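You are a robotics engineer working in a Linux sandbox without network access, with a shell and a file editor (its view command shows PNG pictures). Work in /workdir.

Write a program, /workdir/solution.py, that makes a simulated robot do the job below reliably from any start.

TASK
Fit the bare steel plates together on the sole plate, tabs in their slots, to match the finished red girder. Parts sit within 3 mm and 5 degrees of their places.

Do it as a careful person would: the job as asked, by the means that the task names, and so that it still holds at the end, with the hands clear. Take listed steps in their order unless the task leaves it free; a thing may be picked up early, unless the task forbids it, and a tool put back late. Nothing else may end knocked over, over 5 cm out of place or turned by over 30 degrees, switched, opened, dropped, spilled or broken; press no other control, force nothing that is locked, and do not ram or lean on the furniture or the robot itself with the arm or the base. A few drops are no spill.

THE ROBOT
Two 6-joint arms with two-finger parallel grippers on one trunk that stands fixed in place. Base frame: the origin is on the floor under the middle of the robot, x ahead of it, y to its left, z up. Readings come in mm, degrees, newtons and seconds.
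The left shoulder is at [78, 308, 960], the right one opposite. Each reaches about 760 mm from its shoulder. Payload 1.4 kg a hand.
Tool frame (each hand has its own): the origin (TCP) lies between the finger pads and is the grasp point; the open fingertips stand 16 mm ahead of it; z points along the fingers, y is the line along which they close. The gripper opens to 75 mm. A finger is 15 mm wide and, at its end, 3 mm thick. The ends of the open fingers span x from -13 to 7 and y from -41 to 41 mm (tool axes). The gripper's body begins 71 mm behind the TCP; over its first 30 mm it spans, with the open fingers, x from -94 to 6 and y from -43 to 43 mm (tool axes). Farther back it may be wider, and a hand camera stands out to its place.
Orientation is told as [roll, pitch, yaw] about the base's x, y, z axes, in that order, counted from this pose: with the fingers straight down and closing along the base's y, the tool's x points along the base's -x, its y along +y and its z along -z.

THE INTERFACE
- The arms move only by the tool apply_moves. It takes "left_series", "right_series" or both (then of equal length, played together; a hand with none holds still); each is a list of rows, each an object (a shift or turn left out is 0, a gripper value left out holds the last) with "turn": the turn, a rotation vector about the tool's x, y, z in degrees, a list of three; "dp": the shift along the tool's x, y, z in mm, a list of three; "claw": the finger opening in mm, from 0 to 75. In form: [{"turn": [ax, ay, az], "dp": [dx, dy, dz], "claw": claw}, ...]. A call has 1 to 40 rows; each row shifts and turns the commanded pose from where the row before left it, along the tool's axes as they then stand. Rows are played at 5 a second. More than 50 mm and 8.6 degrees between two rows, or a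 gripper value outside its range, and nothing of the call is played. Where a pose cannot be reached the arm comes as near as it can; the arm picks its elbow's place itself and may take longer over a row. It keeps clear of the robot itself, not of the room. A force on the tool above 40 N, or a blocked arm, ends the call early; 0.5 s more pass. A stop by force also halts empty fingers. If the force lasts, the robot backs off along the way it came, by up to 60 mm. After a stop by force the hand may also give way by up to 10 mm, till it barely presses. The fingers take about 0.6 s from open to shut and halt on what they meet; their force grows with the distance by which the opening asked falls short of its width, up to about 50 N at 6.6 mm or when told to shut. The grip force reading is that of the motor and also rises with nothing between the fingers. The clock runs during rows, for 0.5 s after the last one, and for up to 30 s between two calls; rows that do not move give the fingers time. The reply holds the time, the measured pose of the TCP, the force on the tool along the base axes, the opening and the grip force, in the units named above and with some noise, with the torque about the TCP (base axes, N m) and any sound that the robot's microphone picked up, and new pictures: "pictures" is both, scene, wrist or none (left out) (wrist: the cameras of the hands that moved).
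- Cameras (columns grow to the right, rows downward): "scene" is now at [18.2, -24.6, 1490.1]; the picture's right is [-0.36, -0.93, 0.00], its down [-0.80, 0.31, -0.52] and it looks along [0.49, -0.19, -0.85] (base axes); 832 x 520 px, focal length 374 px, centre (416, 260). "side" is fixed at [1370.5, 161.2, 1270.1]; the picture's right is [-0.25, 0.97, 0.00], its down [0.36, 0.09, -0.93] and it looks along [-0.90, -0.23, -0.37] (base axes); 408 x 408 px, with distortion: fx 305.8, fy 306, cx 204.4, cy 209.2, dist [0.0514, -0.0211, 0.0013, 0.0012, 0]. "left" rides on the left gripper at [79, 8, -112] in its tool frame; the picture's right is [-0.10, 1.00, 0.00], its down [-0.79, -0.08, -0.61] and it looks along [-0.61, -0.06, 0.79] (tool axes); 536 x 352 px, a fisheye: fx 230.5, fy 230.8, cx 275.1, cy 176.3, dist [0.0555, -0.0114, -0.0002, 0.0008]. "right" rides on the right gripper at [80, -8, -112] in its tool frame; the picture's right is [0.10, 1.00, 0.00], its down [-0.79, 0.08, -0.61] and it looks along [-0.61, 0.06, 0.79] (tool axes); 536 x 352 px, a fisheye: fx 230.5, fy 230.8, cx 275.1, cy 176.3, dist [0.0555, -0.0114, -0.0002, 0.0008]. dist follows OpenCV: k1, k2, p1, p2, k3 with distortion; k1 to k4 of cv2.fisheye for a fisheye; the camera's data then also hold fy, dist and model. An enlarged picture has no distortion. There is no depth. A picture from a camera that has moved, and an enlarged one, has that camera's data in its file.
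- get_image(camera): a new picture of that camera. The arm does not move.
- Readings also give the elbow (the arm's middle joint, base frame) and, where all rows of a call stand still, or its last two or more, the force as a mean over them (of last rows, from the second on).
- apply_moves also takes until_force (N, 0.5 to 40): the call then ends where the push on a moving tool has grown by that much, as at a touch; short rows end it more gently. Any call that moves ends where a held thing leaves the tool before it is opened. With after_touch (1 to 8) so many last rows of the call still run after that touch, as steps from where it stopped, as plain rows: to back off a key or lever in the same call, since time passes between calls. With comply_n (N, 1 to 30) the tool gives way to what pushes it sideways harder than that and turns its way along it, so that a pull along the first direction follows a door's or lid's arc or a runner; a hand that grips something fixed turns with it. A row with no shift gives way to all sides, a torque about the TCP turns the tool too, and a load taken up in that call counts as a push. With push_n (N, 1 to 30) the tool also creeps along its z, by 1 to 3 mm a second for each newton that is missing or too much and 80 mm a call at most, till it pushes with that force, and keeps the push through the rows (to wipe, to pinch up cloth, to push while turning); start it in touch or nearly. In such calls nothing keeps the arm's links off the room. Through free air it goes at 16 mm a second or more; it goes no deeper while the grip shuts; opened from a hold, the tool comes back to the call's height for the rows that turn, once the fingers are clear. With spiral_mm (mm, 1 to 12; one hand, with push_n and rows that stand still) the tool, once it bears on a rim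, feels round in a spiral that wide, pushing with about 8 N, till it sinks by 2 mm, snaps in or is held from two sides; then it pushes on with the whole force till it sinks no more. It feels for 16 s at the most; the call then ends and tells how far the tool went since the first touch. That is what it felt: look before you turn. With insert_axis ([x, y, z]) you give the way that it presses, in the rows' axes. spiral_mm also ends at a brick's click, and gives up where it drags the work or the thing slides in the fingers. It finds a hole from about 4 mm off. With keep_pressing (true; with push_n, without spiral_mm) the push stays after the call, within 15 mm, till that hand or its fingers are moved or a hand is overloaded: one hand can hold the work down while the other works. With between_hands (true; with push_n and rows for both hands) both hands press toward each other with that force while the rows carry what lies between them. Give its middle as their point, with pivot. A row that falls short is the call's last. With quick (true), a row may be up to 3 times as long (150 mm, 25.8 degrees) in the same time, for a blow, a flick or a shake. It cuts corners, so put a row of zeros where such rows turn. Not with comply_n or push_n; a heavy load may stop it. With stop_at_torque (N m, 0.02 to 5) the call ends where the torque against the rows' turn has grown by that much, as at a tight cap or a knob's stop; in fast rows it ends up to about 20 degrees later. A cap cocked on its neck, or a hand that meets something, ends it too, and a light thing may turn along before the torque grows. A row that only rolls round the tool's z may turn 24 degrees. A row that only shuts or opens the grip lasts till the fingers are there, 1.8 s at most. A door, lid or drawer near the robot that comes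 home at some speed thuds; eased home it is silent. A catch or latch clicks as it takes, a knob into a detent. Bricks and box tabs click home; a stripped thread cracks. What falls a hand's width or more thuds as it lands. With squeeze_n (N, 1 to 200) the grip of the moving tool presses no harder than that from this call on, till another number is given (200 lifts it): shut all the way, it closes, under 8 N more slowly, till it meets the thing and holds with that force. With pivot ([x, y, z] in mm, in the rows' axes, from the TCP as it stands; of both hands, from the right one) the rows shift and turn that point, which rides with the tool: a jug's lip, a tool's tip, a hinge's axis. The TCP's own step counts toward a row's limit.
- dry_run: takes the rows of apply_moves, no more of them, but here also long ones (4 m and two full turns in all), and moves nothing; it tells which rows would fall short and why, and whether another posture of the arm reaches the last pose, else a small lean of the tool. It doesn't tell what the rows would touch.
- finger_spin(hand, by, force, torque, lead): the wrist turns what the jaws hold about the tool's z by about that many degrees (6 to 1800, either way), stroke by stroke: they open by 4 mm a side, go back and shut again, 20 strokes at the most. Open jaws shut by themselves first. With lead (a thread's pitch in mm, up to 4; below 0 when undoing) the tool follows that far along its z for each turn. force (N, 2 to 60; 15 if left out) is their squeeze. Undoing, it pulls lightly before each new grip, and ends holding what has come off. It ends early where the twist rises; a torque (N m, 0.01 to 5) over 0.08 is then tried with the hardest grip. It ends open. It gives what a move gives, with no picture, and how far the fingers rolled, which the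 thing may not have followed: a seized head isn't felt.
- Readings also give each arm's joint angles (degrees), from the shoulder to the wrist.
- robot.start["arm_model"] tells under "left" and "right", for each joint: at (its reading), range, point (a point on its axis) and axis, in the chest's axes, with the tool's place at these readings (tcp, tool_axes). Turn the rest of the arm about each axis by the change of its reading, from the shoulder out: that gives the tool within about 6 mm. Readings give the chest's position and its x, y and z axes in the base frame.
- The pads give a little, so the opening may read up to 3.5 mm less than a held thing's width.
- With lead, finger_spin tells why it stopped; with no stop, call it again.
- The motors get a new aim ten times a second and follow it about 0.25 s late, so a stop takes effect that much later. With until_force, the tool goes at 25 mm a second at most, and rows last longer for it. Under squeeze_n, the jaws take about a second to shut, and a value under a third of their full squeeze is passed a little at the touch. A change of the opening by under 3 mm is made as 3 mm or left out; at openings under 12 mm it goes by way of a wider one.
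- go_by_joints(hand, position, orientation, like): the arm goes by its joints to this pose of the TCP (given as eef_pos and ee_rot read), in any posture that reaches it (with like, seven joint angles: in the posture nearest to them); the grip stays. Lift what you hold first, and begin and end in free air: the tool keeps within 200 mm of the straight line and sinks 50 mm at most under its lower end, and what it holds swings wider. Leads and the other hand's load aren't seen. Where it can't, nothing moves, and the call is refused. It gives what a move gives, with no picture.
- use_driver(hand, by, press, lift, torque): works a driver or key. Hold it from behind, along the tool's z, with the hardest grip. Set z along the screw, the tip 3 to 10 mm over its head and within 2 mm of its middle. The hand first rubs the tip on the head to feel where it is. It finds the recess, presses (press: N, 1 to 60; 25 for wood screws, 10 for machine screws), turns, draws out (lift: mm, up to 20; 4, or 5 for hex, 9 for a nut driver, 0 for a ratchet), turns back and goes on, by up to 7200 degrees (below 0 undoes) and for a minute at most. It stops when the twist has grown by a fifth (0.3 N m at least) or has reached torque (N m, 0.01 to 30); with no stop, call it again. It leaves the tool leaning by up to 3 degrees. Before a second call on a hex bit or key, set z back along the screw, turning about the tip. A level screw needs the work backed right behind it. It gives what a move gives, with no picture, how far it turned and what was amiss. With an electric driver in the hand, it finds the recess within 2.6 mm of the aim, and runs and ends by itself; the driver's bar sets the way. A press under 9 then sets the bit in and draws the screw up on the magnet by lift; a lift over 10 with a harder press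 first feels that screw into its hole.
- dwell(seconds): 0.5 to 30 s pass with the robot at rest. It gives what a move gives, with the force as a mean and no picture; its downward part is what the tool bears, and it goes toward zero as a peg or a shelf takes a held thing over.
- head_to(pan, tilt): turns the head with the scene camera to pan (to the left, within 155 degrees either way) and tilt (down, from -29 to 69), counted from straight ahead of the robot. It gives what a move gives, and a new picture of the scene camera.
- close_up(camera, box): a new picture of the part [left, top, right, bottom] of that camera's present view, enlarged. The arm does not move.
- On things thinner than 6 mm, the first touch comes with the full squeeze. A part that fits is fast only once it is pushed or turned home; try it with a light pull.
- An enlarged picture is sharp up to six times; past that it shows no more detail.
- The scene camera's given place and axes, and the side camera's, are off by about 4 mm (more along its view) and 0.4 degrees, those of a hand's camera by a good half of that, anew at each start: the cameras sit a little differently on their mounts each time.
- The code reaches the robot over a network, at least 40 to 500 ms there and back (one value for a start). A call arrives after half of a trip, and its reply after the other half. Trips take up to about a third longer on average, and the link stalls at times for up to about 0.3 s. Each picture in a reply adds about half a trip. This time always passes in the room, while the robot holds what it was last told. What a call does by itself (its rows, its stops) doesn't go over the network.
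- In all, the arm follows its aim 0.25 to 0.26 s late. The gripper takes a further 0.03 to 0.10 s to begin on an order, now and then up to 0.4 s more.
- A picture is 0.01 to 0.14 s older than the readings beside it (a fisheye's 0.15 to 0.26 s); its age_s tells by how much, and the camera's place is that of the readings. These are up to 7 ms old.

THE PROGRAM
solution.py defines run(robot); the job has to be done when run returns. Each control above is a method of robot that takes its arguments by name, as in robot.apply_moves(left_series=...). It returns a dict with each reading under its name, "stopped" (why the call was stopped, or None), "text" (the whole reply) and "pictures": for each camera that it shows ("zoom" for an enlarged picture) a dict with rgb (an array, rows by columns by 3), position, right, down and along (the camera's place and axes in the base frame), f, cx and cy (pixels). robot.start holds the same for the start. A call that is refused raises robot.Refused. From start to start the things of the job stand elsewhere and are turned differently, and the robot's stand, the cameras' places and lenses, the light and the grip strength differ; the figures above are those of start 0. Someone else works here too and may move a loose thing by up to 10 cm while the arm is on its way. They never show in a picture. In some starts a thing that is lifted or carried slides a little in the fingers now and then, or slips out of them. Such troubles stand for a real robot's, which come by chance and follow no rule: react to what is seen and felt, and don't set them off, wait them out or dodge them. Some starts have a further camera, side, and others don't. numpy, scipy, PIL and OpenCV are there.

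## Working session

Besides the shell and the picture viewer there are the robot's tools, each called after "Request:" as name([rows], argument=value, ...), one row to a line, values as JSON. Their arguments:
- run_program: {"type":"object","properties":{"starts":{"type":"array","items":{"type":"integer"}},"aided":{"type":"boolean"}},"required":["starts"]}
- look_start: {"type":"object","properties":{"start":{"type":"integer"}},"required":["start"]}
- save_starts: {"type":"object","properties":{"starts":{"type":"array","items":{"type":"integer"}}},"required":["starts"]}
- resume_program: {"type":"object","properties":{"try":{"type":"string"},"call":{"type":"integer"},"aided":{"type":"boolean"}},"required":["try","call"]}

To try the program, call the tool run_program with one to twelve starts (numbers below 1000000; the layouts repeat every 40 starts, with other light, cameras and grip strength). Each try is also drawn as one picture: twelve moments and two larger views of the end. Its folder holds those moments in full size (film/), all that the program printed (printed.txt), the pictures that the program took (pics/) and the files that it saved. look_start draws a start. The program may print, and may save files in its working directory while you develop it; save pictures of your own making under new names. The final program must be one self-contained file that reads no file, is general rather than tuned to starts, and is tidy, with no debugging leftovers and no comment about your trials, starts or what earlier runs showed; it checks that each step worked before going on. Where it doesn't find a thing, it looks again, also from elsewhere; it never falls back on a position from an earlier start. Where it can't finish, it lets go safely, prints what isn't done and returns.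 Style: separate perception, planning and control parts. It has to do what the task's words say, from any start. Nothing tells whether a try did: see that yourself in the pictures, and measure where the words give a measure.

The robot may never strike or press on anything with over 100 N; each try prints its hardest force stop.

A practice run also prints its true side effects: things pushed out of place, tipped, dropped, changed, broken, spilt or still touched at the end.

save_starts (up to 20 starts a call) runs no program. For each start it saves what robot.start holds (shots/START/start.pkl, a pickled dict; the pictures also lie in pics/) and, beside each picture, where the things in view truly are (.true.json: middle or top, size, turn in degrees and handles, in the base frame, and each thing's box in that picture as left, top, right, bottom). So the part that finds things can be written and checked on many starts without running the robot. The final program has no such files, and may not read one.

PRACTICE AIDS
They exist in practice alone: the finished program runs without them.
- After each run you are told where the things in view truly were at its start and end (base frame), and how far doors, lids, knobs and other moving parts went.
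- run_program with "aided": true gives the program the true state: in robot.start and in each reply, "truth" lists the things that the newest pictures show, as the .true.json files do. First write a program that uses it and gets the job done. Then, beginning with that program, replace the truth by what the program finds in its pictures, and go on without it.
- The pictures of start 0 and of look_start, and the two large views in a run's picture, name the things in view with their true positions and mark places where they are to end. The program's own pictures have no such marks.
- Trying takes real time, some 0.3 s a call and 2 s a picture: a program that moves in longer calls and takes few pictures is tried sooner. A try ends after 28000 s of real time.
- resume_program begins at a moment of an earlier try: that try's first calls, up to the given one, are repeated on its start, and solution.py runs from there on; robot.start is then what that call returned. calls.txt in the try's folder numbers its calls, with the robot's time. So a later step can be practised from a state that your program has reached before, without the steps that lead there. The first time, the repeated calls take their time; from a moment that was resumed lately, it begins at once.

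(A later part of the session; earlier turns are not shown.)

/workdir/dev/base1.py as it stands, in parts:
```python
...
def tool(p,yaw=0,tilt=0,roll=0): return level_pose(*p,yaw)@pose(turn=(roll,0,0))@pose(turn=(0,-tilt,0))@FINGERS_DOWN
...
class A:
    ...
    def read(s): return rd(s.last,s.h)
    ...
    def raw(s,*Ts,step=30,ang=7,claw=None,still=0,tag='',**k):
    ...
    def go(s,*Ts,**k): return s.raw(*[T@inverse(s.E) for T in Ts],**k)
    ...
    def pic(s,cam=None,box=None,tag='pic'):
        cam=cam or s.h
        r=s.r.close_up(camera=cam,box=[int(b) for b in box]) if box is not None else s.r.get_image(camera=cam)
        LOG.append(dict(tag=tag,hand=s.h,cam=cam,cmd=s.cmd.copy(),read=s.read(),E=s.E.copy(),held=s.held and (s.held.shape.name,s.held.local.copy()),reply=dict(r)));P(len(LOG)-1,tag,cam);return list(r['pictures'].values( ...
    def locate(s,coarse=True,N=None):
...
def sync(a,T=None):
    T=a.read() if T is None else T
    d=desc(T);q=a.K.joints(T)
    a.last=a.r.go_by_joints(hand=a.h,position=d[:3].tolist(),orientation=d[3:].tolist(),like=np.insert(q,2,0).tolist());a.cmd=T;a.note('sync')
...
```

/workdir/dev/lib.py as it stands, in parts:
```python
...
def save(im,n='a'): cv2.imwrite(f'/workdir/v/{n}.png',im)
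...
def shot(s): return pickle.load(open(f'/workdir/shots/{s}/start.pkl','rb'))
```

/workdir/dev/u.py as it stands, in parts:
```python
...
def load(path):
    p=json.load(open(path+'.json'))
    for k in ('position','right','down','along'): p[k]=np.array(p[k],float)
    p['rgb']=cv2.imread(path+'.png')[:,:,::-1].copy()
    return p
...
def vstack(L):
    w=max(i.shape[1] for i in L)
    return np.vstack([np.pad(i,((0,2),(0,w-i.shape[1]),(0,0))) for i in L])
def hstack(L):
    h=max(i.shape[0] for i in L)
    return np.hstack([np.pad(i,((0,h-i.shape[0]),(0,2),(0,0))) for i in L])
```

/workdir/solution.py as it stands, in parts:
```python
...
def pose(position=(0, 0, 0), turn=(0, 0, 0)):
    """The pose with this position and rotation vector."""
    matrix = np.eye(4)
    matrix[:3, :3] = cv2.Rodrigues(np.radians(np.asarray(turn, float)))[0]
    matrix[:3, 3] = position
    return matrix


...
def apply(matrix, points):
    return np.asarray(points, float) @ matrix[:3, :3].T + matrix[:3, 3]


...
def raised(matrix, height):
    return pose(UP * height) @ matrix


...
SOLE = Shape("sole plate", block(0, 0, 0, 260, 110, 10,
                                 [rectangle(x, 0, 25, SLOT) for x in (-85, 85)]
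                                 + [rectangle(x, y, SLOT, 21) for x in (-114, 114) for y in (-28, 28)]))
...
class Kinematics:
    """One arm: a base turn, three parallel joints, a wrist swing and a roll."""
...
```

```bash
cd /workdir; cat dev/lib.py dev/base1.py dev/e4.py dev/tab.py dev/u.py
```

```text
import glob,pickle,json,time,sys
for _f in sorted(glob.glob('/workdir/src/[0-8]*.py')): exec(compile(open(_f).read(),_f,'exec'))
from u import load,hstack,vstack
np.set_printoptions(precision=2,suppress=True,linewidth=200)
def rundir(n): return sorted(glob.glob(f'/workdir/runs/{int(n):03d}_*'))[0]
def getlog(n): return pickle.load(open(rundir(n)+'/log.pkl','rb'))
def pic(e): return list(e['reply']['pictures'].values())[0]
def draw(view,contours,s=2,gamma=0.75):
    im=cv2.resize((255*(np.clip(view.image[:,:,::-1],0,255)/255)**gamma*(0.7+0.3*view.usable[...,None])).astype(np.uint8),None,fx=s,fy=s,interpolation=cv2.INTER_CUBIC)
    for c in contours:
        if c.view is not view: continue
        w=c.match(1.6)[1] if c.levels is not None else np.ones(len(c.points))
        for p,a in zip(c.pixels(),w):
            x,y=np.round((p+.5)*s-.5).astype(int)
            if 0<=y<im.shape[0] and 0<=x<im.shape[1]: im[y:y+1+(s>1),x:x+1+(s>1)]=(0,255,0) if a>.4 else (0,0,255)
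    return im
def save(im,n='a'): cv2.imwrite(f'/workdir/v/{n}.png',im)
def truth_nodes(T):
    S={'sole plate':SOLE,'slotted web':WEB,'stiffener':STIFFENER,'girder end plate':END_PLATE,'flange plate':FLANGE,'purlin cleat':CLEAT,'slotted gusset':GUSSET}
    N=[]
    for t in T:
        if t['name'] in S:
            x,y,_=t['centre']
            if t['name']=='slotted gusset': x=round(x/50)*50
            N.append(Node(S[t['name']],level_pose(x,y,t['foot_top_z'][0],t['yaw'])))
    w=[n for n in N if n.shape is WEB][0].local[:2,3]
    N+=[Node(WEB_RACK,level_pose(*w,740,-90)),Node(CLEAT_RACK,level_pose(*(w+(-150,0)),740)),Node(PLATE_RACK,level_pose(*(w+(-100,590)),740)),Node(BEARER,level_pose(*(w+(-215,310)),740,-90))]
    return N
def rd(r,h): return pose(r[h+'_eef_pos'],Rotation.from_euler('xyz',r[h+'_ee_rot'],degrees=True).as_rotvec(degrees=True))@FINGERS_DOWN
def shot(s): return pickle.load(open(f'/workdir/shots/{s}/start.pkl','rb'))
import pickle
np.set_printoptions(precision=1,suppress=True,linewidth=200)
def rd(r,h): return pose(r[h+'_eef_pos'],Rotation.from_euler('xyz',r[h+'_ee_rot'],degrees=True).as_rotvec(degrees=True))@FINGERS_DOWN
def desc(T): return np.r_[T[:3,3],Rotation.from_matrix((T@FINGERS_DOWN)[:3,:3]).as_euler('xyz',degrees=True)]
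def tool(p,yaw=0,tilt=0,roll=0): return level_pose(*p,yaw)@pose(turn=(roll,0,0))@pose(turn=(0,-tilt,0))@FINGERS_DOWN
def truth_nodes(T):
    S={'sole plate':SOLE,'slotted web':WEB,'stiffener':STIFFENER,'girder end plate':END_PLATE,'flange plate':FLANGE,'purlin cleat':CLEAT,'slotted gusset':GUSSET}
    N=[]
    for t in T:
        if t['name'] in S:
            x,y,_=t['centre']
            if t['name']=='slotted gusset': x=round(x/50)*50
            N.append(Node(S[t['name']],level_pose(x,y,t['foot_top_z'][0],t['yaw'])))
    w=[n for n in N if n.shape is WEB][0].local[:2,3]
    N+=[Node(WEB_RACK,level_pose(*w,740,-90)),Node(CLEAT_RACK,level_pose(*(w+(-150,0)),740)),Node(PLATE_RACK,level_pose(*(w+(-100,590)),740)),Node(BEARER,level_pose(*(w+(-215,310)),740,-90))]
    return N
def swing0(view,C,span=7,step=.7):
    M=edge_maps(view.image,2)
    P=np.vstack([apply(inverse(view.camera.world)@c.body.world,c.points) for c in C]); b=direction_bins(np.vstack([c.normals for c in C]))
    g=np.arange(-span,span+.1,step); T=np.array(list(itertools.product(g,g,g[::2])))
    Rm=Rotation.from_rotvec(T,degrees=True).as_matrix().astype(np.float32)
    px=np.clip(np.round(view.pixels(P.astype(np.float32)@Rm)),0,view.size-1).astype(int)
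    s=M[b,px[...,1],px[...,0]].mean(1); return T[s.argmax()]
LOG=[];OUT=open('out.txt','w')
def P(*a): print(*a,file=OUT,flush=True)
class A:
    def __init__(s,robot,h,N):
        s.r=robot;s.h=h;s.last=robot.start;s.cmd=s.read();s.N=N;s.E=np.eye(4);s.K=Kinematics(robot.start,h)
        s.mount=inverse(s.read())@camera_pose(robot.start['pictures'][h]);s.held=None
    def read(s): return rd(s.last,s.h)
    def rows(s,Ts,step=30,ang=7):
        out=[];c=s.cmd
        for T in Ts:
            o=offset(c,T);n=int(max(1,np.ceil(np.linalg.norm(o[:3])/step),np.ceil(np.linalg.norm(o[3:])/ang)));a=c
            for i in range(n):
                b=between(a,T,(i+1)/n);o=offset(c,b);c=b
                if s.K.slack(b)<-3: P('SLACK',s.K.slack(b),desc(b))
                out.append({'dp':o[:3].tolist(),'turn':o[3:].tolist()})
        return out
    def raw(s,*Ts,step=30,ang=7,claw=None,still=0,tag='',**k):
        rows=s.rows(Ts,step,ang)+[{'dp':[0,0,0]} for _ in range(still)]
        if claw is not None: rows[0]['claw']=claw
        while rows:
            s.last=s.r.apply_moves(**{s.h+'_series':rows[:40]},**k);rows=rows[40:]
            if s.last['stopped']: break
        if Ts: s.cmd=Ts[-1].copy()
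        s.note(tag)
        if s.last['stopped'] or 'push_n' in k: s.cmd=s.read()
        return s.last
    def go(s,*Ts,**k): return s.raw(*[T@inverse(s.E) for T in Ts],**k)
    def note(s,tag):
        L=s.last;h=s.h
        LOG.append(dict(tag=tag,hand=h,cmd=s.cmd.copy(),reply=dict(L)))
        extra=[l for l in L['text'].split('\n') if not l.startswith(('left_','right_','time_s','chest','head')) and 'joints allow' not in l]
        P(len(LOG)-1,tag,h[0],desc(s.cmd),'err',desc(s.read())-desc(s.cmd),'F',L.get(h+'_mean force',L[h+'_contact_force']),'w',L[h+'_width'],L[h+'_gripper_force'],L['stopped'] or '',*extra)
    def pic(s,cam=None,box=None,tag='pic'):
        cam=cam or s.h
        r=s.r.close_up(camera=cam,box=[int(b) for b in box]) if box is not None else s.r.get_image(camera=cam)
        LOG.append(dict(tag=tag,hand=s.h,cam=cam,cmd=s.cmd.copy(),read=s.read(),E=s.E.copy(),held=s.held and (s.held.shape.name,s.held.local.copy()),reply=dict(r)));P(len(LOG)-1,tag,cam);return list(r['pictures'].values())[0]
    def locate(s,coarse=True,N=None):
        p=s.pic();read=camera_pose(p)@inverse(s.mount)
        hand=Node(None,read@s.E);cam=Node(None,s.mount,hand);v=View(p,cam);w=s.last[s.h+'_width']/2
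        for g in (1,-1): v.mask_out(apply(hand.world,[(8,g*(w-2),17),(8,g*(w+5),17),(0,g*(w-3),-70),(0,g*(w+32),-60)]))
        v.mask_out(apply(hand.world,[(0,-50,-60),(0,50,-60),(0,-50,-140),(0,50,-140)]))
        B=list(s.N);N=N or s.N
        if s.held: s.held.parent=hand;B.append(s.held)
        if coarse: hand.local=cam.world@pose(turn=swing0(v,contours_of([v],N,B,10)))@inverse(s.mount)
        F=Fit([v],N,B,{hand:[8,8,8,3,3,3]},(6,4,3,2))
        s.E=inverse(read)@hand.local;s.true=hand.local;P('   true',desc(s.true),'E',twist(s.E),round(F.support(),2))
def sbox(p,X,h=70,a=.625):
    d=np.array(X,float)-p['position'];z=d@p['along']
    u,v=p['cx']+p['f']*d@p['right']/z,p['cy']+p['f']*d@p['down']/z
    return [u-h,v-h*a,u+h,v+h*a]
def run(robot):
    LOG.append(dict(tag='start',reply=dict(robot.start)))
    N=truth_nodes(robot.start['truth'])
    try: main(robot,A(robot,'left',N),A(robot,'right',N),N)
    finally: pickle.dump(LOG,open('log.pkl','wb'))
def sync(a,T=None):
    T=a.read() if T is None else T
    d=desc(T);q=a.K.joints(T)
    a.last=a.r.go_by_joints(hand=a.h,position=d[:3].tolist(),orientation=d[3:].tolist(),like=np.insert(q,2,0).tolist());a.cmd=T;a.note('sync')
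KP=np.array([80,80,80,10,10,10.])
def ff(a,T,F,at=(0,0,0)):
    q=a.K.joints(T@inverse(a.E));t,J=a.K.forward(q);f=np.array(F,float)@t[:3,:3]
    tau=np.degrees(J[:3].T@f)/1000+J[3:].T@np.cross(at,f)/1000
    return a.K.forward(q+np.degrees(tau/KP))[0]
def main(robot,L,R,N):
    sc=robot.start['pictures']['scene']
    sole=[n for n in N if n.shape is SOLE][0];a=R
    g=min([apply(sole.local,(x,y,1.5)) for x in (-123.75,123.75) for y in (-28,28)],key=lambda p:np.linalg.norm(p-a.K.base))
    yaw=wrapped(yaw_of(sole.local)+90,180)
    G=tool(g,yaw,35)@pose((-1,0,-19.5))
    sync(a);a.go(pose((-20,0,90))@G,claw=20);a.locate();a.go(raised(G,25));a.locate();a.go(raised(G,15),step=5);a.locate(False)
    for i in range(2):
        a.raw(raised(G,15)@inverse(a.true)@a.cmd);a.locate(False)
    a.raw(raised(a.cmd,-17),step=4);a.locate(False);a.raw(still=3,claw=0);a.locate(False)
    G=a.true.copy();rel=inverse(sole.local)@G;S0=sole.local.copy();S1=level_pose(540,-140,740,yaw_of(S0)+0)
    S2=level_pose(590,-130,740,yaw_of(S0)-40)
    dq=np.zeros(6)
    for A_,B_ in ((S0,S2),):
      for f in list(np.linspace(0.15,1,7))+[1,1,1]:
        q=a.K.joints(between(A_,B_,f)@rel@inverse(a.E))
        a.raw(a.K.forward(q+dq)[0],step=8,ang=3,still=2,tag='drag');dq+=0.8*(q-a.K.joints(a.read()));P('   sole?',twist(a.read()@a.E@inverse(rel)),dq)
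    a.pic();a.raw(a.read(),step=8,ang=3);a.raw(still=3,claw=20);a.raw(raised(a.cmd,60),step=8);a.pic();a.pic('scene')
import json,glob,pickle
def truth(s):
    d={}
    for f in glob.glob(f'/workdir/shots/{s}/pics/*.true.json'):
        for t in json.load(open(f))['things']:
            d[(t['name'],tuple(t['centre']))]=t
    return list(d.values())
if __name__=='__main__':
  for s in range(40):
    T=truth(s)
    st=pickle.load(open(f'shots/{s}/start.pkl','rb'))
    ab={'sole plate':'SOLE','slotted web':'W','stiffener':'S','girder end plate':'E','flange plate':'F','purlin cleat':'C','slotted gusset':'G'}
    T.sort(key=lambda t:-t['centre'][1])
    o=[]
    for n in ['sole plate','slotted web','flange plate']:
        for t in T:
            if t['name']==n: o.append(f"{ab[n]}({t['centre'][0]:.0f},{t['centre'][1]:.0f},{t['centre'][2]:.0f}|{t['yaw']:.0f})")
    print(s,len(T),' '.join(o),' '.join(f"{ab.get(t['name'],t['name'])}{t['centre'][0]:.0f},{t['centre'][1]:.0f}"+(f"|{t['yaw']:.0f}" if t['yaw'] else '') for t in T if ab.get(t['name']) not in('SOLE','W','F')))
  print({(t['name'],tuple(t['size']),tuple(t['foot_top_z']),t['tilt']) for s in range(40) for t in truth(s)})
import numpy as np, cv2, json
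def load(path):
    p=json.load(open(path+'.json'))
    for k in ('position','right','down','along'): p[k]=np.array(p[k],float)
    p['rgb']=cv2.imread(path+'.png')[:,:,::-1].copy()
    return p
def proj(p,X):
    d=np.asarray(X,float)-p['position']
    z=d@p['along']
    return np.stack([p['cx']+p['f']*(d@p['right'])/z, p['cy']+p['f']*(d@p['down'])/z],-1)
def rect(p,O,U,V,ur,vr,s=6,grid=10,gain=1.0):
    us=np.arange(ur[0],ur[1],1/s); vs=np.arange(vr[1],vr[0],-1/s)
    X=np.array(O,float)+us[None,:,None]*np.array(U,float)+vs[:,None,None]*np.array(V,float)
    uv=proj(p,X).astype(np.float32)-0.5
    im=cv2.remap(p['rgb'],uv[...,0],uv[...,1],cv2.INTER_CUBIC)[:,:,::-1].copy()
    im=np.clip(im*gain,0,255).astype(np.uint8)
    for u in range(int(np.ceil(ur[0]/grid))*grid,int(ur[1]),grid):
        x=int(round((u-ur[0])*s)); cv2.putText(im,str(u),(x-8,10),0,0.33,(0,255,255))
        for v in range(int(np.ceil(vr[0]/grid))*grid,int(vr[1]),grid):
            y=int(round((vr[1]-v)*s)); cv2.drawMarker(im,(x,y),(0,255,255),0,4)
    for v in range(int(np.ceil(vr[0]/grid))*grid,int(vr[1]),grid):
        y=int(round((vr[1]-v)*s)); cv2.putText(im,str(v),(0,y+3),0,0.33,(0,255,255))
    return im
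def vstack(L):
    w=max(i.shape[1] for i in L)
    return np.vstack([np.pad(i,((0,2),(0,w-i.shape[1]),(0,0))) for i in L])
def hstack(L):
    h=max(i.shape[0] for i in L)
    return np.hstack([np.pad(i,((0,h-i.shape[0]),(0,2),(0,0))) for i in L])
```

View /workdir/start0/pics/000_scene.png

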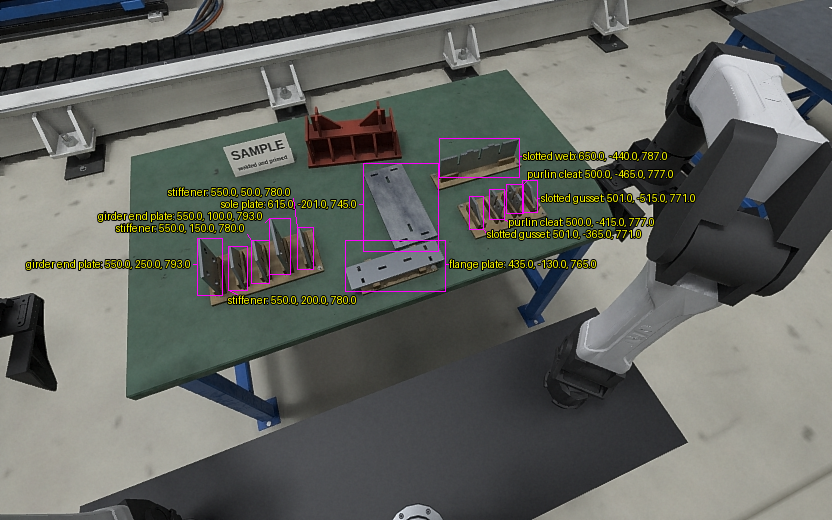

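```bash
cd /workdir; ls runs/007_start5 runs/007_start5/pics runs/007_start5/film runs/007_start2/pics; cat dev/e3.py; tail -32 runs/007_start5/out.txt | cut -c1-220; python3 dev/tab.py | cut -c1-90
```

```text
runs/007_start2/pics:
000_left.json
000_left.png
000_right.json
000_right.png
000_scene.json
000_scene.png
000_side.json
000_side.png
003_right.json
003_right.png
006_right.json
006_right.png
008_right.json
008_right.png
010_right.json
010_right.png
012_right.json
012_right.png
015_right.json
015_right.png
017_right.json
017_right.png
031_right.json
031_right.png
036_right.json
036_right.png
037_scene.json
037_scene.png

runs/007_start5:
calls.txt
film
film.png
log.pkl
out.txt
pics
printed.txt
solution.py

runs/007_start5/film:
00_0s.png
01_7s.png
02_19s.png
03_25s.png
04_33s.png
05_45s.png
06_51s.png
07_64s.png
08_71s.png
09_78s.png
10_92s.png
11_92s.png

runs/007_start5/pics:
000_left.json
000_left.png
000_right.json
000_right.png
000_scene.json
000_scene.png
000_side.json
000_side.png
003_left.json
003_left.png
006_left.json
006_left.png
008_left.json
008_left.png
011_left.json
011_left.png
013_left.json
013_left.png
016_left.json
016_left.png
018_left.json
018_left.png
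022_right.json
022_right.png
024_right.json
024_right.png
027_right.json
027_right.png
029_right.json
029_right.png
032_right.json
032_right.png
034_right.json
034_right.png
037_right.json
037_right.png
041_right.json
041_right.png
043_right.json
043_right.png
045_right.json
045_right.png
048_right.json
048_right.png
049_zoom.json
049_zoom.png
061_right.json
061_right.png
062_zoom.json
062_zoom.png
066_right.json
066_right.png
068_right.json
068_right.png
072_right.json
072_right.png
075_right.json
075_right.png
def main(robot,L,R,N):
    sc=robot.start['pictures']['scene']
    web=[n for n in N if n.shape is WEB][0];sole=[n for n in N if n.shape is SOLE][0]
    wx,wy=web.local[:2,3]
    for a,p in ((L,(400,wy+520,880)),(R,(400,wy+80,860))):
        T=tool(p,0,20);sync(a,T);a.raw(still=1,claw=30);a.locate();q=a.K.joints(T)
        for s in ([1,1,1,1,1,1],[1,-1,1,-1,1,-1],[1,1,-1,-1,-1,1]):
            for g in (1,-1):
                a.raw(a.K.forward(q+3*g*np.array(s))[0],T,step=8,ang=2,tag='hy');a.locate(False)
                P('   HY',g*np.array(s),np.round(a.K.joints(a.read())-q,2).tolist(),np.round(a.K.joints(a.true)-q,2).tolist())
    L.raw(tool((250,450,950)))
    # leaning pick of the web
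    a=R;g=apply(web.local,(22,0,66))-(4,0,0)
    for lean in range(0,30):
        G=pose(g,(0,-lean,0))@tool((0,0,0),90,0)
        if min(a.K.slack(x@inverse(a.E)) for x in (G,raised(G,30)))>6: break
    P('lean',lean)
    a.go(pose((-30,0,60))@G,claw=36);a.locate();a.go(raised(G,30));a.locate();a.go(G,step=10);a.locate(False)
    a.raw(still=5,claw=0,tag='close',squeeze_n=15);a.locate(False);a.pic('scene',sbox(sc,g,70))
    G=a.true.copy();N.remove(web);web.local=inverse(a.true)@web.local;a.held=web
    for h in (0,6,12,18,24,30,40,60):
        a.raw(ff(a,G@pose((0,0,-h)),(0,0,6.4),(-22,0,25)),step=4,tag='lift%d'%h);P('   at',desc(a.read()@a.E))
    a.raw(still=3,claw=0,squeeze_n=200);a.locate();a.pic('scene',sbox(sc,g,70))
    for T in (tool((400,wy,880),90,0),tool((400,wy+80,900),0,30)):
        a.raw(T);q=a.K.joints(T)
        for g in (1,-1):
            a.raw(a.K.forward(q+3*g*np.array([1,1,-1,-1,-1,1]))[0],T,step=8,ang=2,tag='hyload');a.locate(g>0)
            P('   HY',np.round(a.K.joints(a.read())-q,2).tolist(),np.round(a.K.joints(a.true)-q,2).tolist(),'pred',np.round(q-a.K.joints(ff(a,T@a.E,(0,0,6.4),(-22,0,25))),2).tolist())
44 lift18 r [ 659.9 -263.7  870.7  -26.9   -1.5   87.4] err [-19.3   0.7 -43.5   6.6   0.    0.2] F [6.5, 0.7, -7.0] w 9.6 26.6 
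   at [ 639.9 -261.2  829.1  -20.3   -0.2   90.4]
45 lift24 r [ 657.6 -263.8  876.2  -26.9   -1.5   87.4] err [-17.1   1.5 -48.1   6.2  -0.1   0.4] F [14.0, 1.4, -8.7] w 9.9 27.4 
   at [ 639.8 -260.5  830.   -20.7   -0.3   90.6]
46 lift30 r [ 655.2 -263.8  881.6  -26.9   -1.5   87.4] err [-15.6   1.9 -51.3   6.2  -0.2   0.5] F [5.3, -0.7, -9.3] w 9.0 22.5 
   at [ 638.9 -260.1  832.2  -20.7   -0.4   90.7]
47 lift40 r [ 651.4 -263.9  890.7  -26.9   -1.5   87.4] err [ 0.7  1.7  1.9 -0.  -0.9  0.4] F [0.1, 0.3, -0.2] w 0.0 18.7 stopped in row 3 (right hand): the held thing left the tool; the commanded pose is now the measure
   at [ 651.2 -260.4  894.5  -26.9   -0.8   90.5]
48 lift60 r [ 643.6 -264.   909.   -26.8   -1.5   87.4] err [ 1.3 -1.9 -3.8  0.2  0.  -0.3] F [8.5, 2.3, 0.6] w 0.0 18.0 
   at [ 644.  -264.1  907.1  -26.6    0.1   89.8]
49  r [ 643.6 -264.   909.   -26.8   -1.5   87.4] err [ 0.7 -0.7 -3.3  0.2  0.  -0.2] F [2.23, 0.19, 0.07] w 0.0 17.5 
50 pic right
   true [ 643.6 -264.7  908.5  -26.7   -0.2   89.8] E [-0.3 -0.2 -2.3  0.1  0.2 -2.9] 0.55
51 pic scene
52  r [ 400. -240.  880.    0.    0.   90.] err [ 0.9 -0.3 -1.3 -0.1  0.1 -0.2] F [2.6, 1.0, -0.6] w 0.0 18.0 
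53 hyload r [ 400. -240.  880.    0.    0.   90.] err [ 0.1  2.5 -1.6  0.1 -0.1 -0.1] F [2.0, 1.8, 0.2] w 0.0 18.6 
54 pic right
   true [ 400.2 -236.1  882.6   -0.4    0.    92.7] E [-1.5 -0.4 -3.6  0.6  0.2 -2.8] 0.62
   HY [0.32, 0.35, -0.13, -0.16, -0.13, 0.42] [0.73, -0.67, 0.31, -0.05, 0.11, -1.94] pred [0.0, 1.51, 1.06, -0.24, -0.78, 0.0]
55 hyload r [ 400. -240.  880.    0.    0.   90.] err [-1.4 -1.6  2.8  0.   0.4  0.1] F [-0.2, -0.2, -0.3] w 0.0 18.2 
56 pic right
   true [ 398.9 -242.1  888.5   -0.4    0.6   92.7] E [ 0.5 -0.3 -5.2  0.4  0.3 -2.6] 0.63
   HY [0.0, -0.47, 0.06, 0.53, 0.38, -0.1] [0.13, -1.53, 0.2, 1.08, 0.66, -2.55] pred [0.0, 1.51, 1.06, -0.24, -0.78, 0.0]
57  r [ 400. -160.  900.    0.  -30.    0.] err [ 0.2  0.2 -0.8 -0.3  0.3  0.2] F [2.8, 1.3, -0.1] w 0.0 18.8 
58 hyload r [ 400. -160.  900.    0.  -30.    0.] err [ 0.9  1.6 -0.3  0.2  0.  -0.3] F [1.2, 0.0, 1.3] w 0.0 18.4 
59 pic right
   true [ 396.4 -156.4  901.9   -1.8  -30.4    3.1] E [ 2.9  1.8 -3.8  0.3 -0.4 -3. ] 0.68
   HY [0.13, 0.31, -0.28, -0.02, 0.01, 0.37] [1.38, -0.46, 0.18, 0.25, 1.03, -1.47] pred [0.0, 1.73, 1.55, 3.79, -1.07, -0.0]
60 hyload r [ 400. -160.  900.    0.  -30.    0.] err [-0.6 -1.1  0.5 -0.3  0.   0. ] F [2.4, 1.2, 0.5] w 0.0 18.9 
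61 pic right
   true [ 394.9 -161.4  902.2   -2.4  -30.2    3.3] E [ 3.6 -0.4 -3.5  0.5 -0.2 -2.9] 0.69
   HY [0.01, -0.15, 0.03, 0.23, 0.28, 0.03] [0.94, -0.94, 0.59, 0.58, 1.25, -1.98] pred [0.0, 1.73, 1.55, 3.79, -1.07, -0.0]
0 12 SOLE(615,-201,745|-180) W(650,-440,787|-90) F(435,-130,765|-90) E550,250 S550,200 S55
1 12 SOLE(406,31,745|90) W(500,-240,787|-90) F(285,70,765|-90) E400,450 S400,400 S400,350 
2 12 SOLE(664,-91,745|95) W(650,-390,787|-90) F(435,-80,765|-90) E550,300 S550,250 S550,20
3 12 SOLE(642,-64,745|-118) W(650,-390,787|-90) F(439,-84,765|-86) E550,300 S550,250 S550,
4 12 SOLE(583,-42,745|117) W(600,-340,787|-90) F(385,-30,765|-90) E500,350 S500,300 S500,2
5 12 SOLE(624,58,745|-73) W(650,-240,787|-90) F(435,70,765|-90) E550,450 S550,400 S550,350
6 12 SOLE(512,-101,745|-14) W(550,-340,787|-90) F(335,-30,765|-90) E450,350 S450,300 S450,
7 12 SOLE(483,-47,745|90) W(550,-340,787|-90) F(342,-37,765|-87) E450,350 S450,300 S450,25
8 12 SOLE(594,123,745|-92) W(550,-240,787|-90) F(335,70,765|-90) E450,450 S450,400 S450,35
9 12 SOLE(593,48,745|-77) W(650,-240,787|-90) F(435,70,765|-90) E550,450 S550,400 S550,350
10 12 SOLE(563,4,745|-109) W(600,-290,787|-90) F(380,17,765|-87) E500,400 S500,350 S500,30
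11 12 SOLE(462,-134,745|-144) W(500,-390,787|-90) F(283,-81,765|-87) E400,300 S400,250 S40
12 12 SOLE(564,-148,745|-52) W(600,-440,787|-90) F(384,-136,765|-94) E500,250 S500,200 S50
13 12 SOLE(583,9,745|78) W(650,-290,787|-90) F(435,20,765|-90) E550,400 S550,350 S550,300 
14 12 SOLE(517,-25,745|139) W(550,-290,787|-90) F(335,20,765|-90) E450,400 S450,350 S450,3
15 12 SOLE(623,-18,745|-136) W(650,-340,787|-90) F(440,-33,765|-93) E550,350 S550,300 S550
16 12 SOLE(611,-42,745|89) W(650,-340,787|-90) F(435,-27,765|-87) E550,350 S550,300 S550,2
17 13 SOLE(477,-79,745|126) W(500,-390,787|-90) F(285,-80,765|-90) E400,300 S400,250 S400,
18 12 SOLE(605,-167,745|102) W(650,-440,787|-90) F(435,-130,765|-90) E550,250 S550,200 S55
19 12 SOLE(602,4,745|-78) W(650,-290,787|-90) F(430,27,765|-90) E550,400 S550,350 S550,300
20 12 SOLE(596,-11,745|114) W(650,-290,787|-90) F(435,20,765|-90) E550,400 S550,350 S550,3
21 12 SOLE(648,-79,745|102) W(650,-390,787|-90) F(435,-80,765|-90) E550,300 S550,250 S550,
22 12 SOLE(498,3,745|-65) W(550,-290,787|-90) F(345,23,765|-90) E450,400 S450,350 S450,300
23 12 SOLE(568,-207,745|173) W(600,-440,787|-90) F(385,-130,765|-90) E500,250 S500,200 S50
24 13 SOLE(465,-129,745|-94) W(500,-440,787|-90) F(285,-130,765|-90) E400,250 S400,200 S40
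25 13 SOLE(531,146,745|-94) W(500,-340,787|-90) F(290,-34,765|-92) E400,350 S400,300 S400,
26 12 SOLE(500,-50,745|-93) W(600,-340,787|-90) F(385,-30,765|-90) E500,350 S500,300 S500,
27 12 SOLE(576,36,745|-104) W(600,-290,787|-90) F(387,24,765|-95) E500,400 S500,350 S500,3
28 12 SOLE(582,-108,745|-116) W(600,-390,787|-90) F(386,-75,765|-96) E500,300 S500,250 S50
29 12 SOLE(530,-90,745|-66) W(550,-390,787|-90) F(336,-80,765|-88) E450,300 S450,250 S450,
30 12 SOLE(628,-42,745|108) W(650,-340,787|-90) F(439,-34,765|-90) E550,350 S550,300 S550,
31 14 SOLE(489,8,745|61) W(500,-290,787|-90) F(285,20,765|-90) E400,400 S400,350 S400,300 
32 12 SOLE(610,-98,745|-101) W(650,-390,787|-90) F(440,-75,765|-89) E550,300 S550,250 S550
33 12 SOLE(555,0,745|108) W(600,-290,787|-90) F(385,20,765|-90) E500,400 S500,350 S500,300
34 12 SOLE(540,-121,745|108) W(600,-390,787|-90) F(385,-80,765|-90) E500,300 S500,250 S500
35 13 SOLE(519,-89,745|-89) W(500,-390,787|-90) F(285,-80,765|-90) E400,300 S400,250 S400,
36 12 SOLE(434,-100,745|-77) W(500,-390,787|-90) F(285,-80,765|-90) E400,300 S400,250 S400
37 12 SOLE(614,-8,745|-153) W(650,-340,787|-90) F(435,-30,765|-90) E550,350 S550,300 S550,
38 12 SOLE(596,-119,745|105) W(650,-390,787|-90) F(435,-80,765|-90) E550,300 S550,250 S550
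39 12 SOLE(411,30,745|-72) W(500,-290,787|-90) F(293,19,765|-91) E400,400 S400,350 S400,30
{('girder end plate', (100.0, 6.0, 91.0), (748.0, 839.0), 0), ('stiffener', (100.0, 6.0, 6
```

```bash
cd /workdir; sed -n 60,95p runs/007_start5/out.txt | cut -c1-200; cd dev; python3 -c "
from u import *
d='../runs/007_start5/pics/'
a=[cv2.imread(d+n+'.png') for n in ('045_right','048_right','049_zoom','062_zoom')]
cv2.imwrite('../v/a.png',vstack([hstack(a[:2]),hstack([cv2.resize(x,None,fx=.65,fy=.65) for x in a[2:]])]))
"
```

```text
33 pic right
   true [ 614.2 -257.4  877.   -21.2    0.6   90. ] E [-2.1 -0.  -3.5  0.4  0.2 -3. ] 0.59
34  r [ 647.1 -264.1  840.6  -20.6   -1.2   87.2] err [ 0.2  0.9  3.3 -0.3  0.3 -0.1] F [-8.6, -1.8, -0.7] w 36.5 0.2 
35 pic right
   true [ 646.2 -261.8  846.8  -21.1    0.1   89.9] E [-1.8  0.5 -2.3  0.2  0.1 -3. ] 0.59
36  r [ 647.2 -263.8  811.9  -20.8   -1.1   87.2] err [ 0.6  0.8  6.1 -0.3  0.2 -0.1] F [0.8, 0.5, 0.1] w 36.5 0.1 
37 pic right
   true [ 647.2 -261.8  821.3  -21.3    0.1   89.8] E [-1.5 -0.1 -2.5  0.2  0.1 -3. ] 0.58
38 close r [ 647.2 -263.8  811.9  -20.8   -1.1   87.2] err [-5.  -0.1  0.8  1.2  0.   0.1] F [0.14, 0.18, 1.17] w 12.2 14.5 
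39 pic right
   true [ 641.9 -262.4  815.3  -19.6    0.1   90.2] E [-1.8  0.1 -2.  -0.1  0.2 -3.1] 0.53
40 pic scene
41 lift0 r [ 666.8 -263.6  854.3  -26.9   -1.5   87.4] err [-23.8   1.1 -38.    7.2   0.3   0.2] F [10.1, 1.1, -6.0] w 11.8 12.8 
   at [ 642.3 -260.7  818.2  -19.7    0.1   90.4]
42 lift6 r [ 664.5 -263.7  859.8  -26.9   -1.5   87.4] err [-21.8   1.3 -41.7   7.1   0.2   0.2] F [10.9, 2.1, -6.2] w 11.5 11.5 
   at [ 642.  -260.6  820.   -19.8   -0.    90.4]
43 lift12 r [ 662.2 -263.7  865.2  -26.9   -1.5   87.4] err [-21.7   0.6 -38.5   6.7   0.1   0.2] F [3.6, 0.4, -5.2] w 9.6 26.3 
   at [ 639.8 -261.3  828.6  -20.2   -0.1   90.4]
44 lift18 r [ 659.9 -263.7  870.7  -26.9   -1.5   87.4] err [-19.3   0.7 -43.5   6.6   0.    0.2] F [6.5, 0.7, -7.0] w 9.6 26.6 
   at [ 639.9 -261.2  829.1  -20.3   -0.2   90.4]
45 lift24 r [ 657.6 -263.8  876.2  -26.9   -1.5   87.4] err [-17.1   1.5 -48.1   6.2  -0.1   0.4] F [14.0, 1.4, -8.7] w 9.9 27.4 
   at [ 639.8 -260.5  830.   -20.7   -0.3   90.6]
46 lift30 r [ 655.2 -263.8  881.6  -26.9   -1.5   87.4] err [-15.6   1.9 -51.3   6.2  -0.2   0.5] F [5.3, -0.7, -9.3] w 9.0 22.5 
   at [ 638.9 -260.1  832.2  -20.7   -0.4   90.7]
47 lift40 r [ 651.4 -263.9  890.7  -26.9   -1.5   87.4] err [ 0.7  1.7  1.9 -0.  -0.9  0.4] F [0.1, 0.3, -0.2] w 0.0 18.7 stopped in row 3 (right hand): the held thing left the tool; the commanded pos
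   at [ 651.2 -260.4  894.5  -26.9   -0.8   90.5]
48 lift60 r [ 643.6 -264.   909.   -26.8   -1.5   87.4] err [ 1.3 -1.9 -3.8  0.2  0.  -0.3] F [8.5, 2.3, 0.6] w 0.0 18.0 
   at [ 644.  -264.1  907.1  -26.6    0.1   89.8]
49  r [ 643.6 -264.   909.   -26.8   -1.5   87.4] err [ 0.7 -0.7 -3.3  0.2  0.  -0.2] F [2.23, 0.19, 0.07] w 0.0 17.5 
50 pic right
   true [ 643.6 -264.7  908.5  -26.7   -0.2   89.8] E [-0.3 -0.2 -2.3  0.1  0.2 -2.9] 0.55
51 pic scene
52  r [ 400. -240.  880.    0.    0.   90.] err [ 0.9 -0.3 -1.3 -0.1  0.1 -0.2] F [2.6, 1.0, -0.6] w 0.0 18.0 
53 hyload r [ 400. -240.  880.    0.    0.   90.] err [ 0.1  2.5 -1.6  0.1 -0.1 -0.1] F [2.0, 1.8, 0.2] w 0.0 18.6 
54 pic right
   true [ 400.2 -236.1  882.6   -0.4    0.    92.7] E [-1.5 -0.4 -3.6  0.6  0.2 -2.8] 0.62
```

View /workdir/v/a.png

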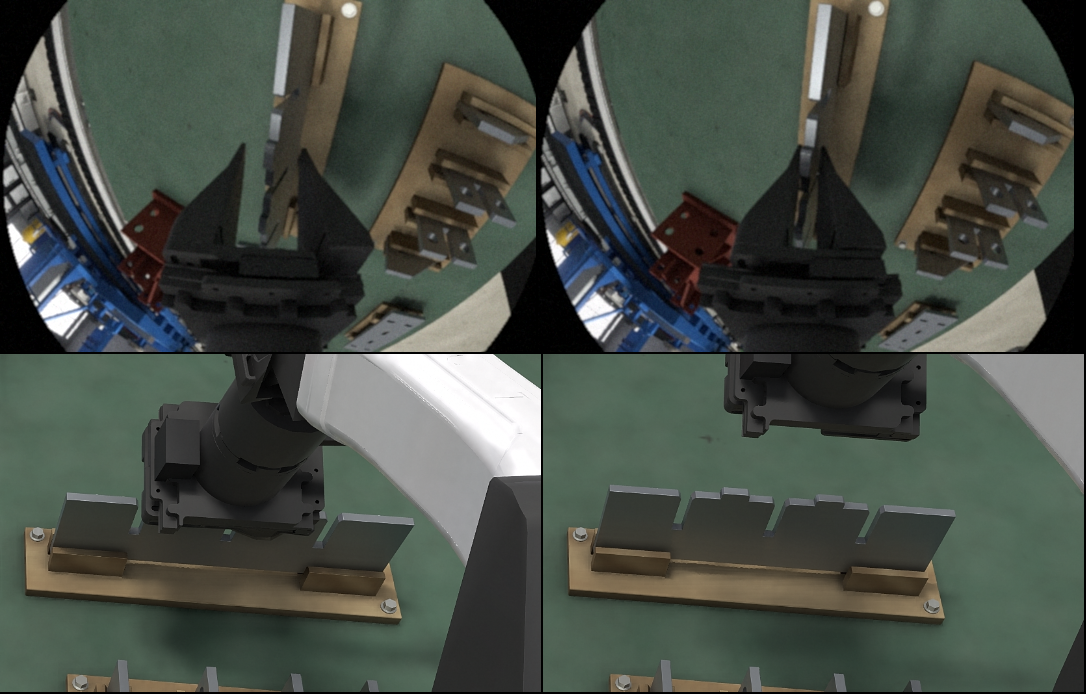

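```bash
cd /workdir/dev; cat > e5.py <<'EOF'
def main(robot,L,R,N):
    sole=[n for n in N if n.shape is SOLE][0]
    c=sole.local[:3,3]
    for a,y in ((L,60),(R,-60)):
        sync(a,tool((c[0]+20,c[1]+y*0,900),0,30))
        for w in (75,54,30):
            a.raw(still=4,claw=w);a.pic();a.pic(box=[185,70,365,250])
        a.raw(still=4,claw=0)
        sync(a,tool((200,500*np.sign(y),1000)))
    a=R
    e=min([apply(sole.local,(x,35,0)) for x in (-150,150)],key=lambda p:p[1]);e[2]=762
    G=tool(e,0,0)
    a.go(raised(G,120));a.locate();a.go(raised(G,30));a.locate();a.go(raised(G,-4),step=8);a.locate(False)
    a.go(pose((0,150,-4))@G,step=6);a.locate(False)
    a.raw(a.read(),step=8);a.raw(raised(a.cmd,120),step=15)
EOF
cat ../src/[0-4]*.py base1.py e5.py > ../solution.py; python3 -c "
from lib import *
s=shot(0);K=Kinematics(s,'right');print(K.limits,K.zero,K.signs)"
```

```text
[[-148.  173.]
 [ -88.  118.]
 [   2.  175.]
 [ -88.   88.]
 [   2.  178.]
 [-118.  118.]] [  0.     0.01  13.76 -13.76  90.     0.01] [ 1.  1.  1.  1. -1.  1.]
```

Request:
run_program(starts=[7,24], aided=true)

```text
start 7: the program ran to its end; ended at 37 s after 34 calls; force stops 0; side effects: none; picture: runs/008_start7/film.png
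truly, at the start (base frame, mm): sole plate middle [483.0, -47.0, 745.0], turned 90.0 degrees; slotted web middle [550.0, -340.0, 787.0], turned -90.0 degrees; stiffener middle [450.0, 300.0, 780.0], turned 0.0 degrees; stiffener middle [450.0, 250.0, 780.0], turned 0.0 degrees; stiffener middle [450.0, 150.0, 780.0], turned 0.0 degrees; girder end plate middle [450.0, 350.0, 793.0], turned 0.0 degrees; girder end plate middle [450.0, 200.0, 793.0], turned 0.0 degrees; flange plate middle [342.0, -37.0, 765.0], turned -87.0 degrees; purlin cleat middle [400.0, -315.0, 777.0], turned 0.0 degrees; purlin cleat middle [400.0, -365.0, 777.0], turned 0.0 degrees; slotted gusset middle [400.0, -265.0, 771.0], turned 0.0 degrees; slotted gusset middle [400.0, -415.0, 771.0], turned 0.0 degrees
truly, at the end (base frame, mm): sole plate middle [485.0, -12.0, 745.0], turned 84.0 degrees; slotted web middle [550.0, -340.0, 787.0], turned -90.0 degrees; stiffener middle [450.0, 300.0, 780.0], turned 0.0 degrees; stiffener middle [450.0, 250.0, 780.0], turned 0.0 degrees; stiffener middle [450.0, 150.0, 780.0], turned 0.0 degrees; girder end plate middle [450.0, 350.0, 793.0], turned 0.0 degrees; girder end plate middle [450.0, 200.0, 793.0], turned 0.0 degrees; flange plate middle [342.0, -37.0, 765.0], turned -87.0 degrees; purlin cleat middle [400.0, -315.0, 777.0], turned 0.0 degrees; purlin cleat middle [400.0, -365.0, 777.0], turned 0.0 degrees; slotted gusset middle [400.0, -265.0, 771.0], turned 0.0 degrees; slotted gusset middle [400.0, -415.0, 771.0], turned 0.0 degrees; finished girder middle [750.0, -50.0, 806.0], turned -102.0 degrees; sample sign middle [789.0, 200.0, 777.0], turned -90.0 degrees

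start 24: the program crashed; ended at 0 s after 1 calls; force stops 0; side effects: none; picture: runs/008_start24/film.png
truly, at the start (base frame, mm): sole plate middle [465.0, -129.0, 745.0], turned -94.0 degrees; slotted web middle [500.0, -440.0, 787.0], turned -90.0 degrees; stiffener middle [400.0, 200.0, 780.0], turned 0.0 degrees; stiffener middle [400.0, 150.0, 780.0], turned 0.0 degrees; stiffener middle [400.0, 50.0, 780.0], turned 0.0 degrees; girder end plate middle [400.0, 250.0, 793.0], turned 0.0 degrees; girder end plate middle [400.0, 100.0, 793.0], turned 0.0 degrees; flange plate middle [285.0, -130.0, 765.0], turned -90.0 degrees; purlin cleat middle [350.0, -415.0, 777.0], turned 0.0 degrees; purlin cleat middle [350.0, -465.0, 777.0], turned 0.0 degrees; slotted gusset middle [350.0, -365.0, 771.0], turned 0.0 degrees; slotted gusset middle [350.0, -515.0, 771.0], turned 0.0 degrees; finished girder middle [700.0, -150.0, 806.0], turned -102.0 degrees
truly, at the end (base frame, mm): sole plate middle [465.0, -129.0, 745.0], turned -94.0 degrees; slotted web middle [500.0, -440.0, 787.0], turned -90.0 degrees; stiffener middle [400.0, 200.0, 780.0], turned 0.0 degrees; stiffener middle [400.0, 150.0, 780.0], turned 0.0 degrees; stiffener middle [400.0, 50.0, 780.0], turned 0.0 degrees; girder end plate middle [400.0, 250.0, 793.0], turned 0.0 degrees; girder end plate middle [400.0, 100.0, 793.0], turned 0.0 degrees; flange plate middle [285.0, -130.0, 765.0], turned -90.0 degrees; purlin cleat middle [350.0, -415.0, 777.0], turned 0.0 degrees; purlin cleat middle [350.0, -465.0, 777.0], turned 0.0 degrees; slotted gusset middle [350.0, -365.0, 771.0], turned 0.0 degrees; slotted gusset middle [350.0, -515.0, 771.0], turned 0.0 degrees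; finished girder middle [700.0, -150.0, 806.0], turned -102.0 degrees
Traceback (most recent call last):
  File "solution.py", line 596, in run
    try: main(robot,A(robot,'left',N),A(robot,'right',N),N)
         ~~~~^^^^^^^^^^^^^^^^^^^^^^^^^^^^^^^^^^^^^^^^^^^^^^
  File "solution.py", line 611, in main
    sync(a,tool((c[0]+20,c[1]+y*0,900),0,30))
    ~~~~^^^^^^^^^^^^^^^^^^^^^^^^^^^^^^^^^^^^^
  File "solution.py", line 601, in sync
    a.last=a.r.go_by_joints(hand=a.h,position=d[:3].tolist(),orientation=d[3:].tolist(),like=np.insert(q,2,0).tolist());a.cmd=T;a.note('sync')
           ~~~~~~~~~~~~~~~~^^^^^^^^^^^^^^^^^^^^^^^^^^^^^^^^^^^^^^^^^^^^^^^^^^^^^^^^^^^^^^^^^^^^^^^^^^^^^^^^^^^^^^^^^^^^
Refused: it found no way there; nothing moved
```

```bash
cd /workdir; tail -16 runs/008_start7/out.txt | cut -c1-200; cd dev; python3 -c "
from lib import *
L=[e for e in pickle.load(open('../runs/008_start7/log.pkl','rb')) if e['tag']=='pic']
Z=[pic(e) for e in L if 'zoom' in e['reply']['pictures']]
print([ (z['f'],z['cx'],z['cy'],z['rgb'].shape) for z in Z][:1])
g=lambda z:(255*(z['rgb'][:,:,::-1]/255.)**.6).astype(np.uint8)
save(vstack([hstack([g(z)[100:] for z in Z[:3]]),hstack([g(z)[100:] for z in Z[3:]])]))
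"
```

```text
24 sync r [ 200. -500. 1000.    0.    0.    0.] err [ 0.4 -1.6 -0.4 -0.3  0.2  0.2] F [1.3, -0.7, -1.0] w 0.0 45.4 
25  r [ 448. -197.  882.    0.    0.    0.] err [-1.2 -0.7 -1.7  0.4 -0.1  0.3] F [-2.9, -0.2, -0.5] w 0.0 45.6 
26 pic right
   true [ 447.6 -197.   877.3    0.7   -1.1   -2.4] E [-1.   0.7  3.1 -0.2 -1.   2.7] 0.71
27  r [ 447.1 -197.8  795.2   -0.2    1.     2.7] err [-0.2 -0.3  2.3  0.4 -0.2 -0. ] F [-4.7, -1.4, 1.0] w 0.0 45.2 
28 pic right
   true [ 447.6 -198.6  794.8    0.6   -0.5   -0.2] E [-1.1 -0.1  2.  -0.4 -1.5  2.9] 0.68
29  r [ 446.9 -197.   760.    -0.4    1.5    2.9] err [-0.1 -0.2  2.7  0.5 -0.2 -0.2] F [-2.4, -0.8, 1.7] w 0.0 45.2 
30 pic right
   true [ 447.4 -198.3  759.2    0.4    0.2   -0.1] E [-0.8 -0.7  3.6 -0.2 -1.1  2.7] 0.62
31  r [447.2 -46.4 761.6  -0.2   1.1   2.7] err [ -1.8 -10.5   5.6  -1.6   1.   -0.1] F [-3.5, -2.8, 2.4] w 0.0 45.1 
32 pic right
   true [446.2 -59.6 762.6  -2.    1.6  -0.2] E [-1.2 -2.5  4.7  0.2 -0.4  2.8] 0.51
33  r [445.4 -56.9 767.2  -1.8   2.1   2.6] err [ 0.6 -1.4  1.   0.   0.1 -0.2] F [2.4, 1.4, 0.0] w 0.0 45.3 
SLACK -8.18938976821034 [445.4 -56.9 887.2  -1.8   2.1   2.6]
34  r [445.4 -56.9 887.2  -1.8   2.1   2.6] err [ 0.2 -1.2 -3.   0.2 -0.3  0. ] F [4.4, 2.7, 0.8] w 0.0 44.8  right hand out of reach, approached as far as the arm can: row 8 (row 8: joint 4 at its en
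[(614.9, 268.2, 320.1, (536, 536, 3))]
```

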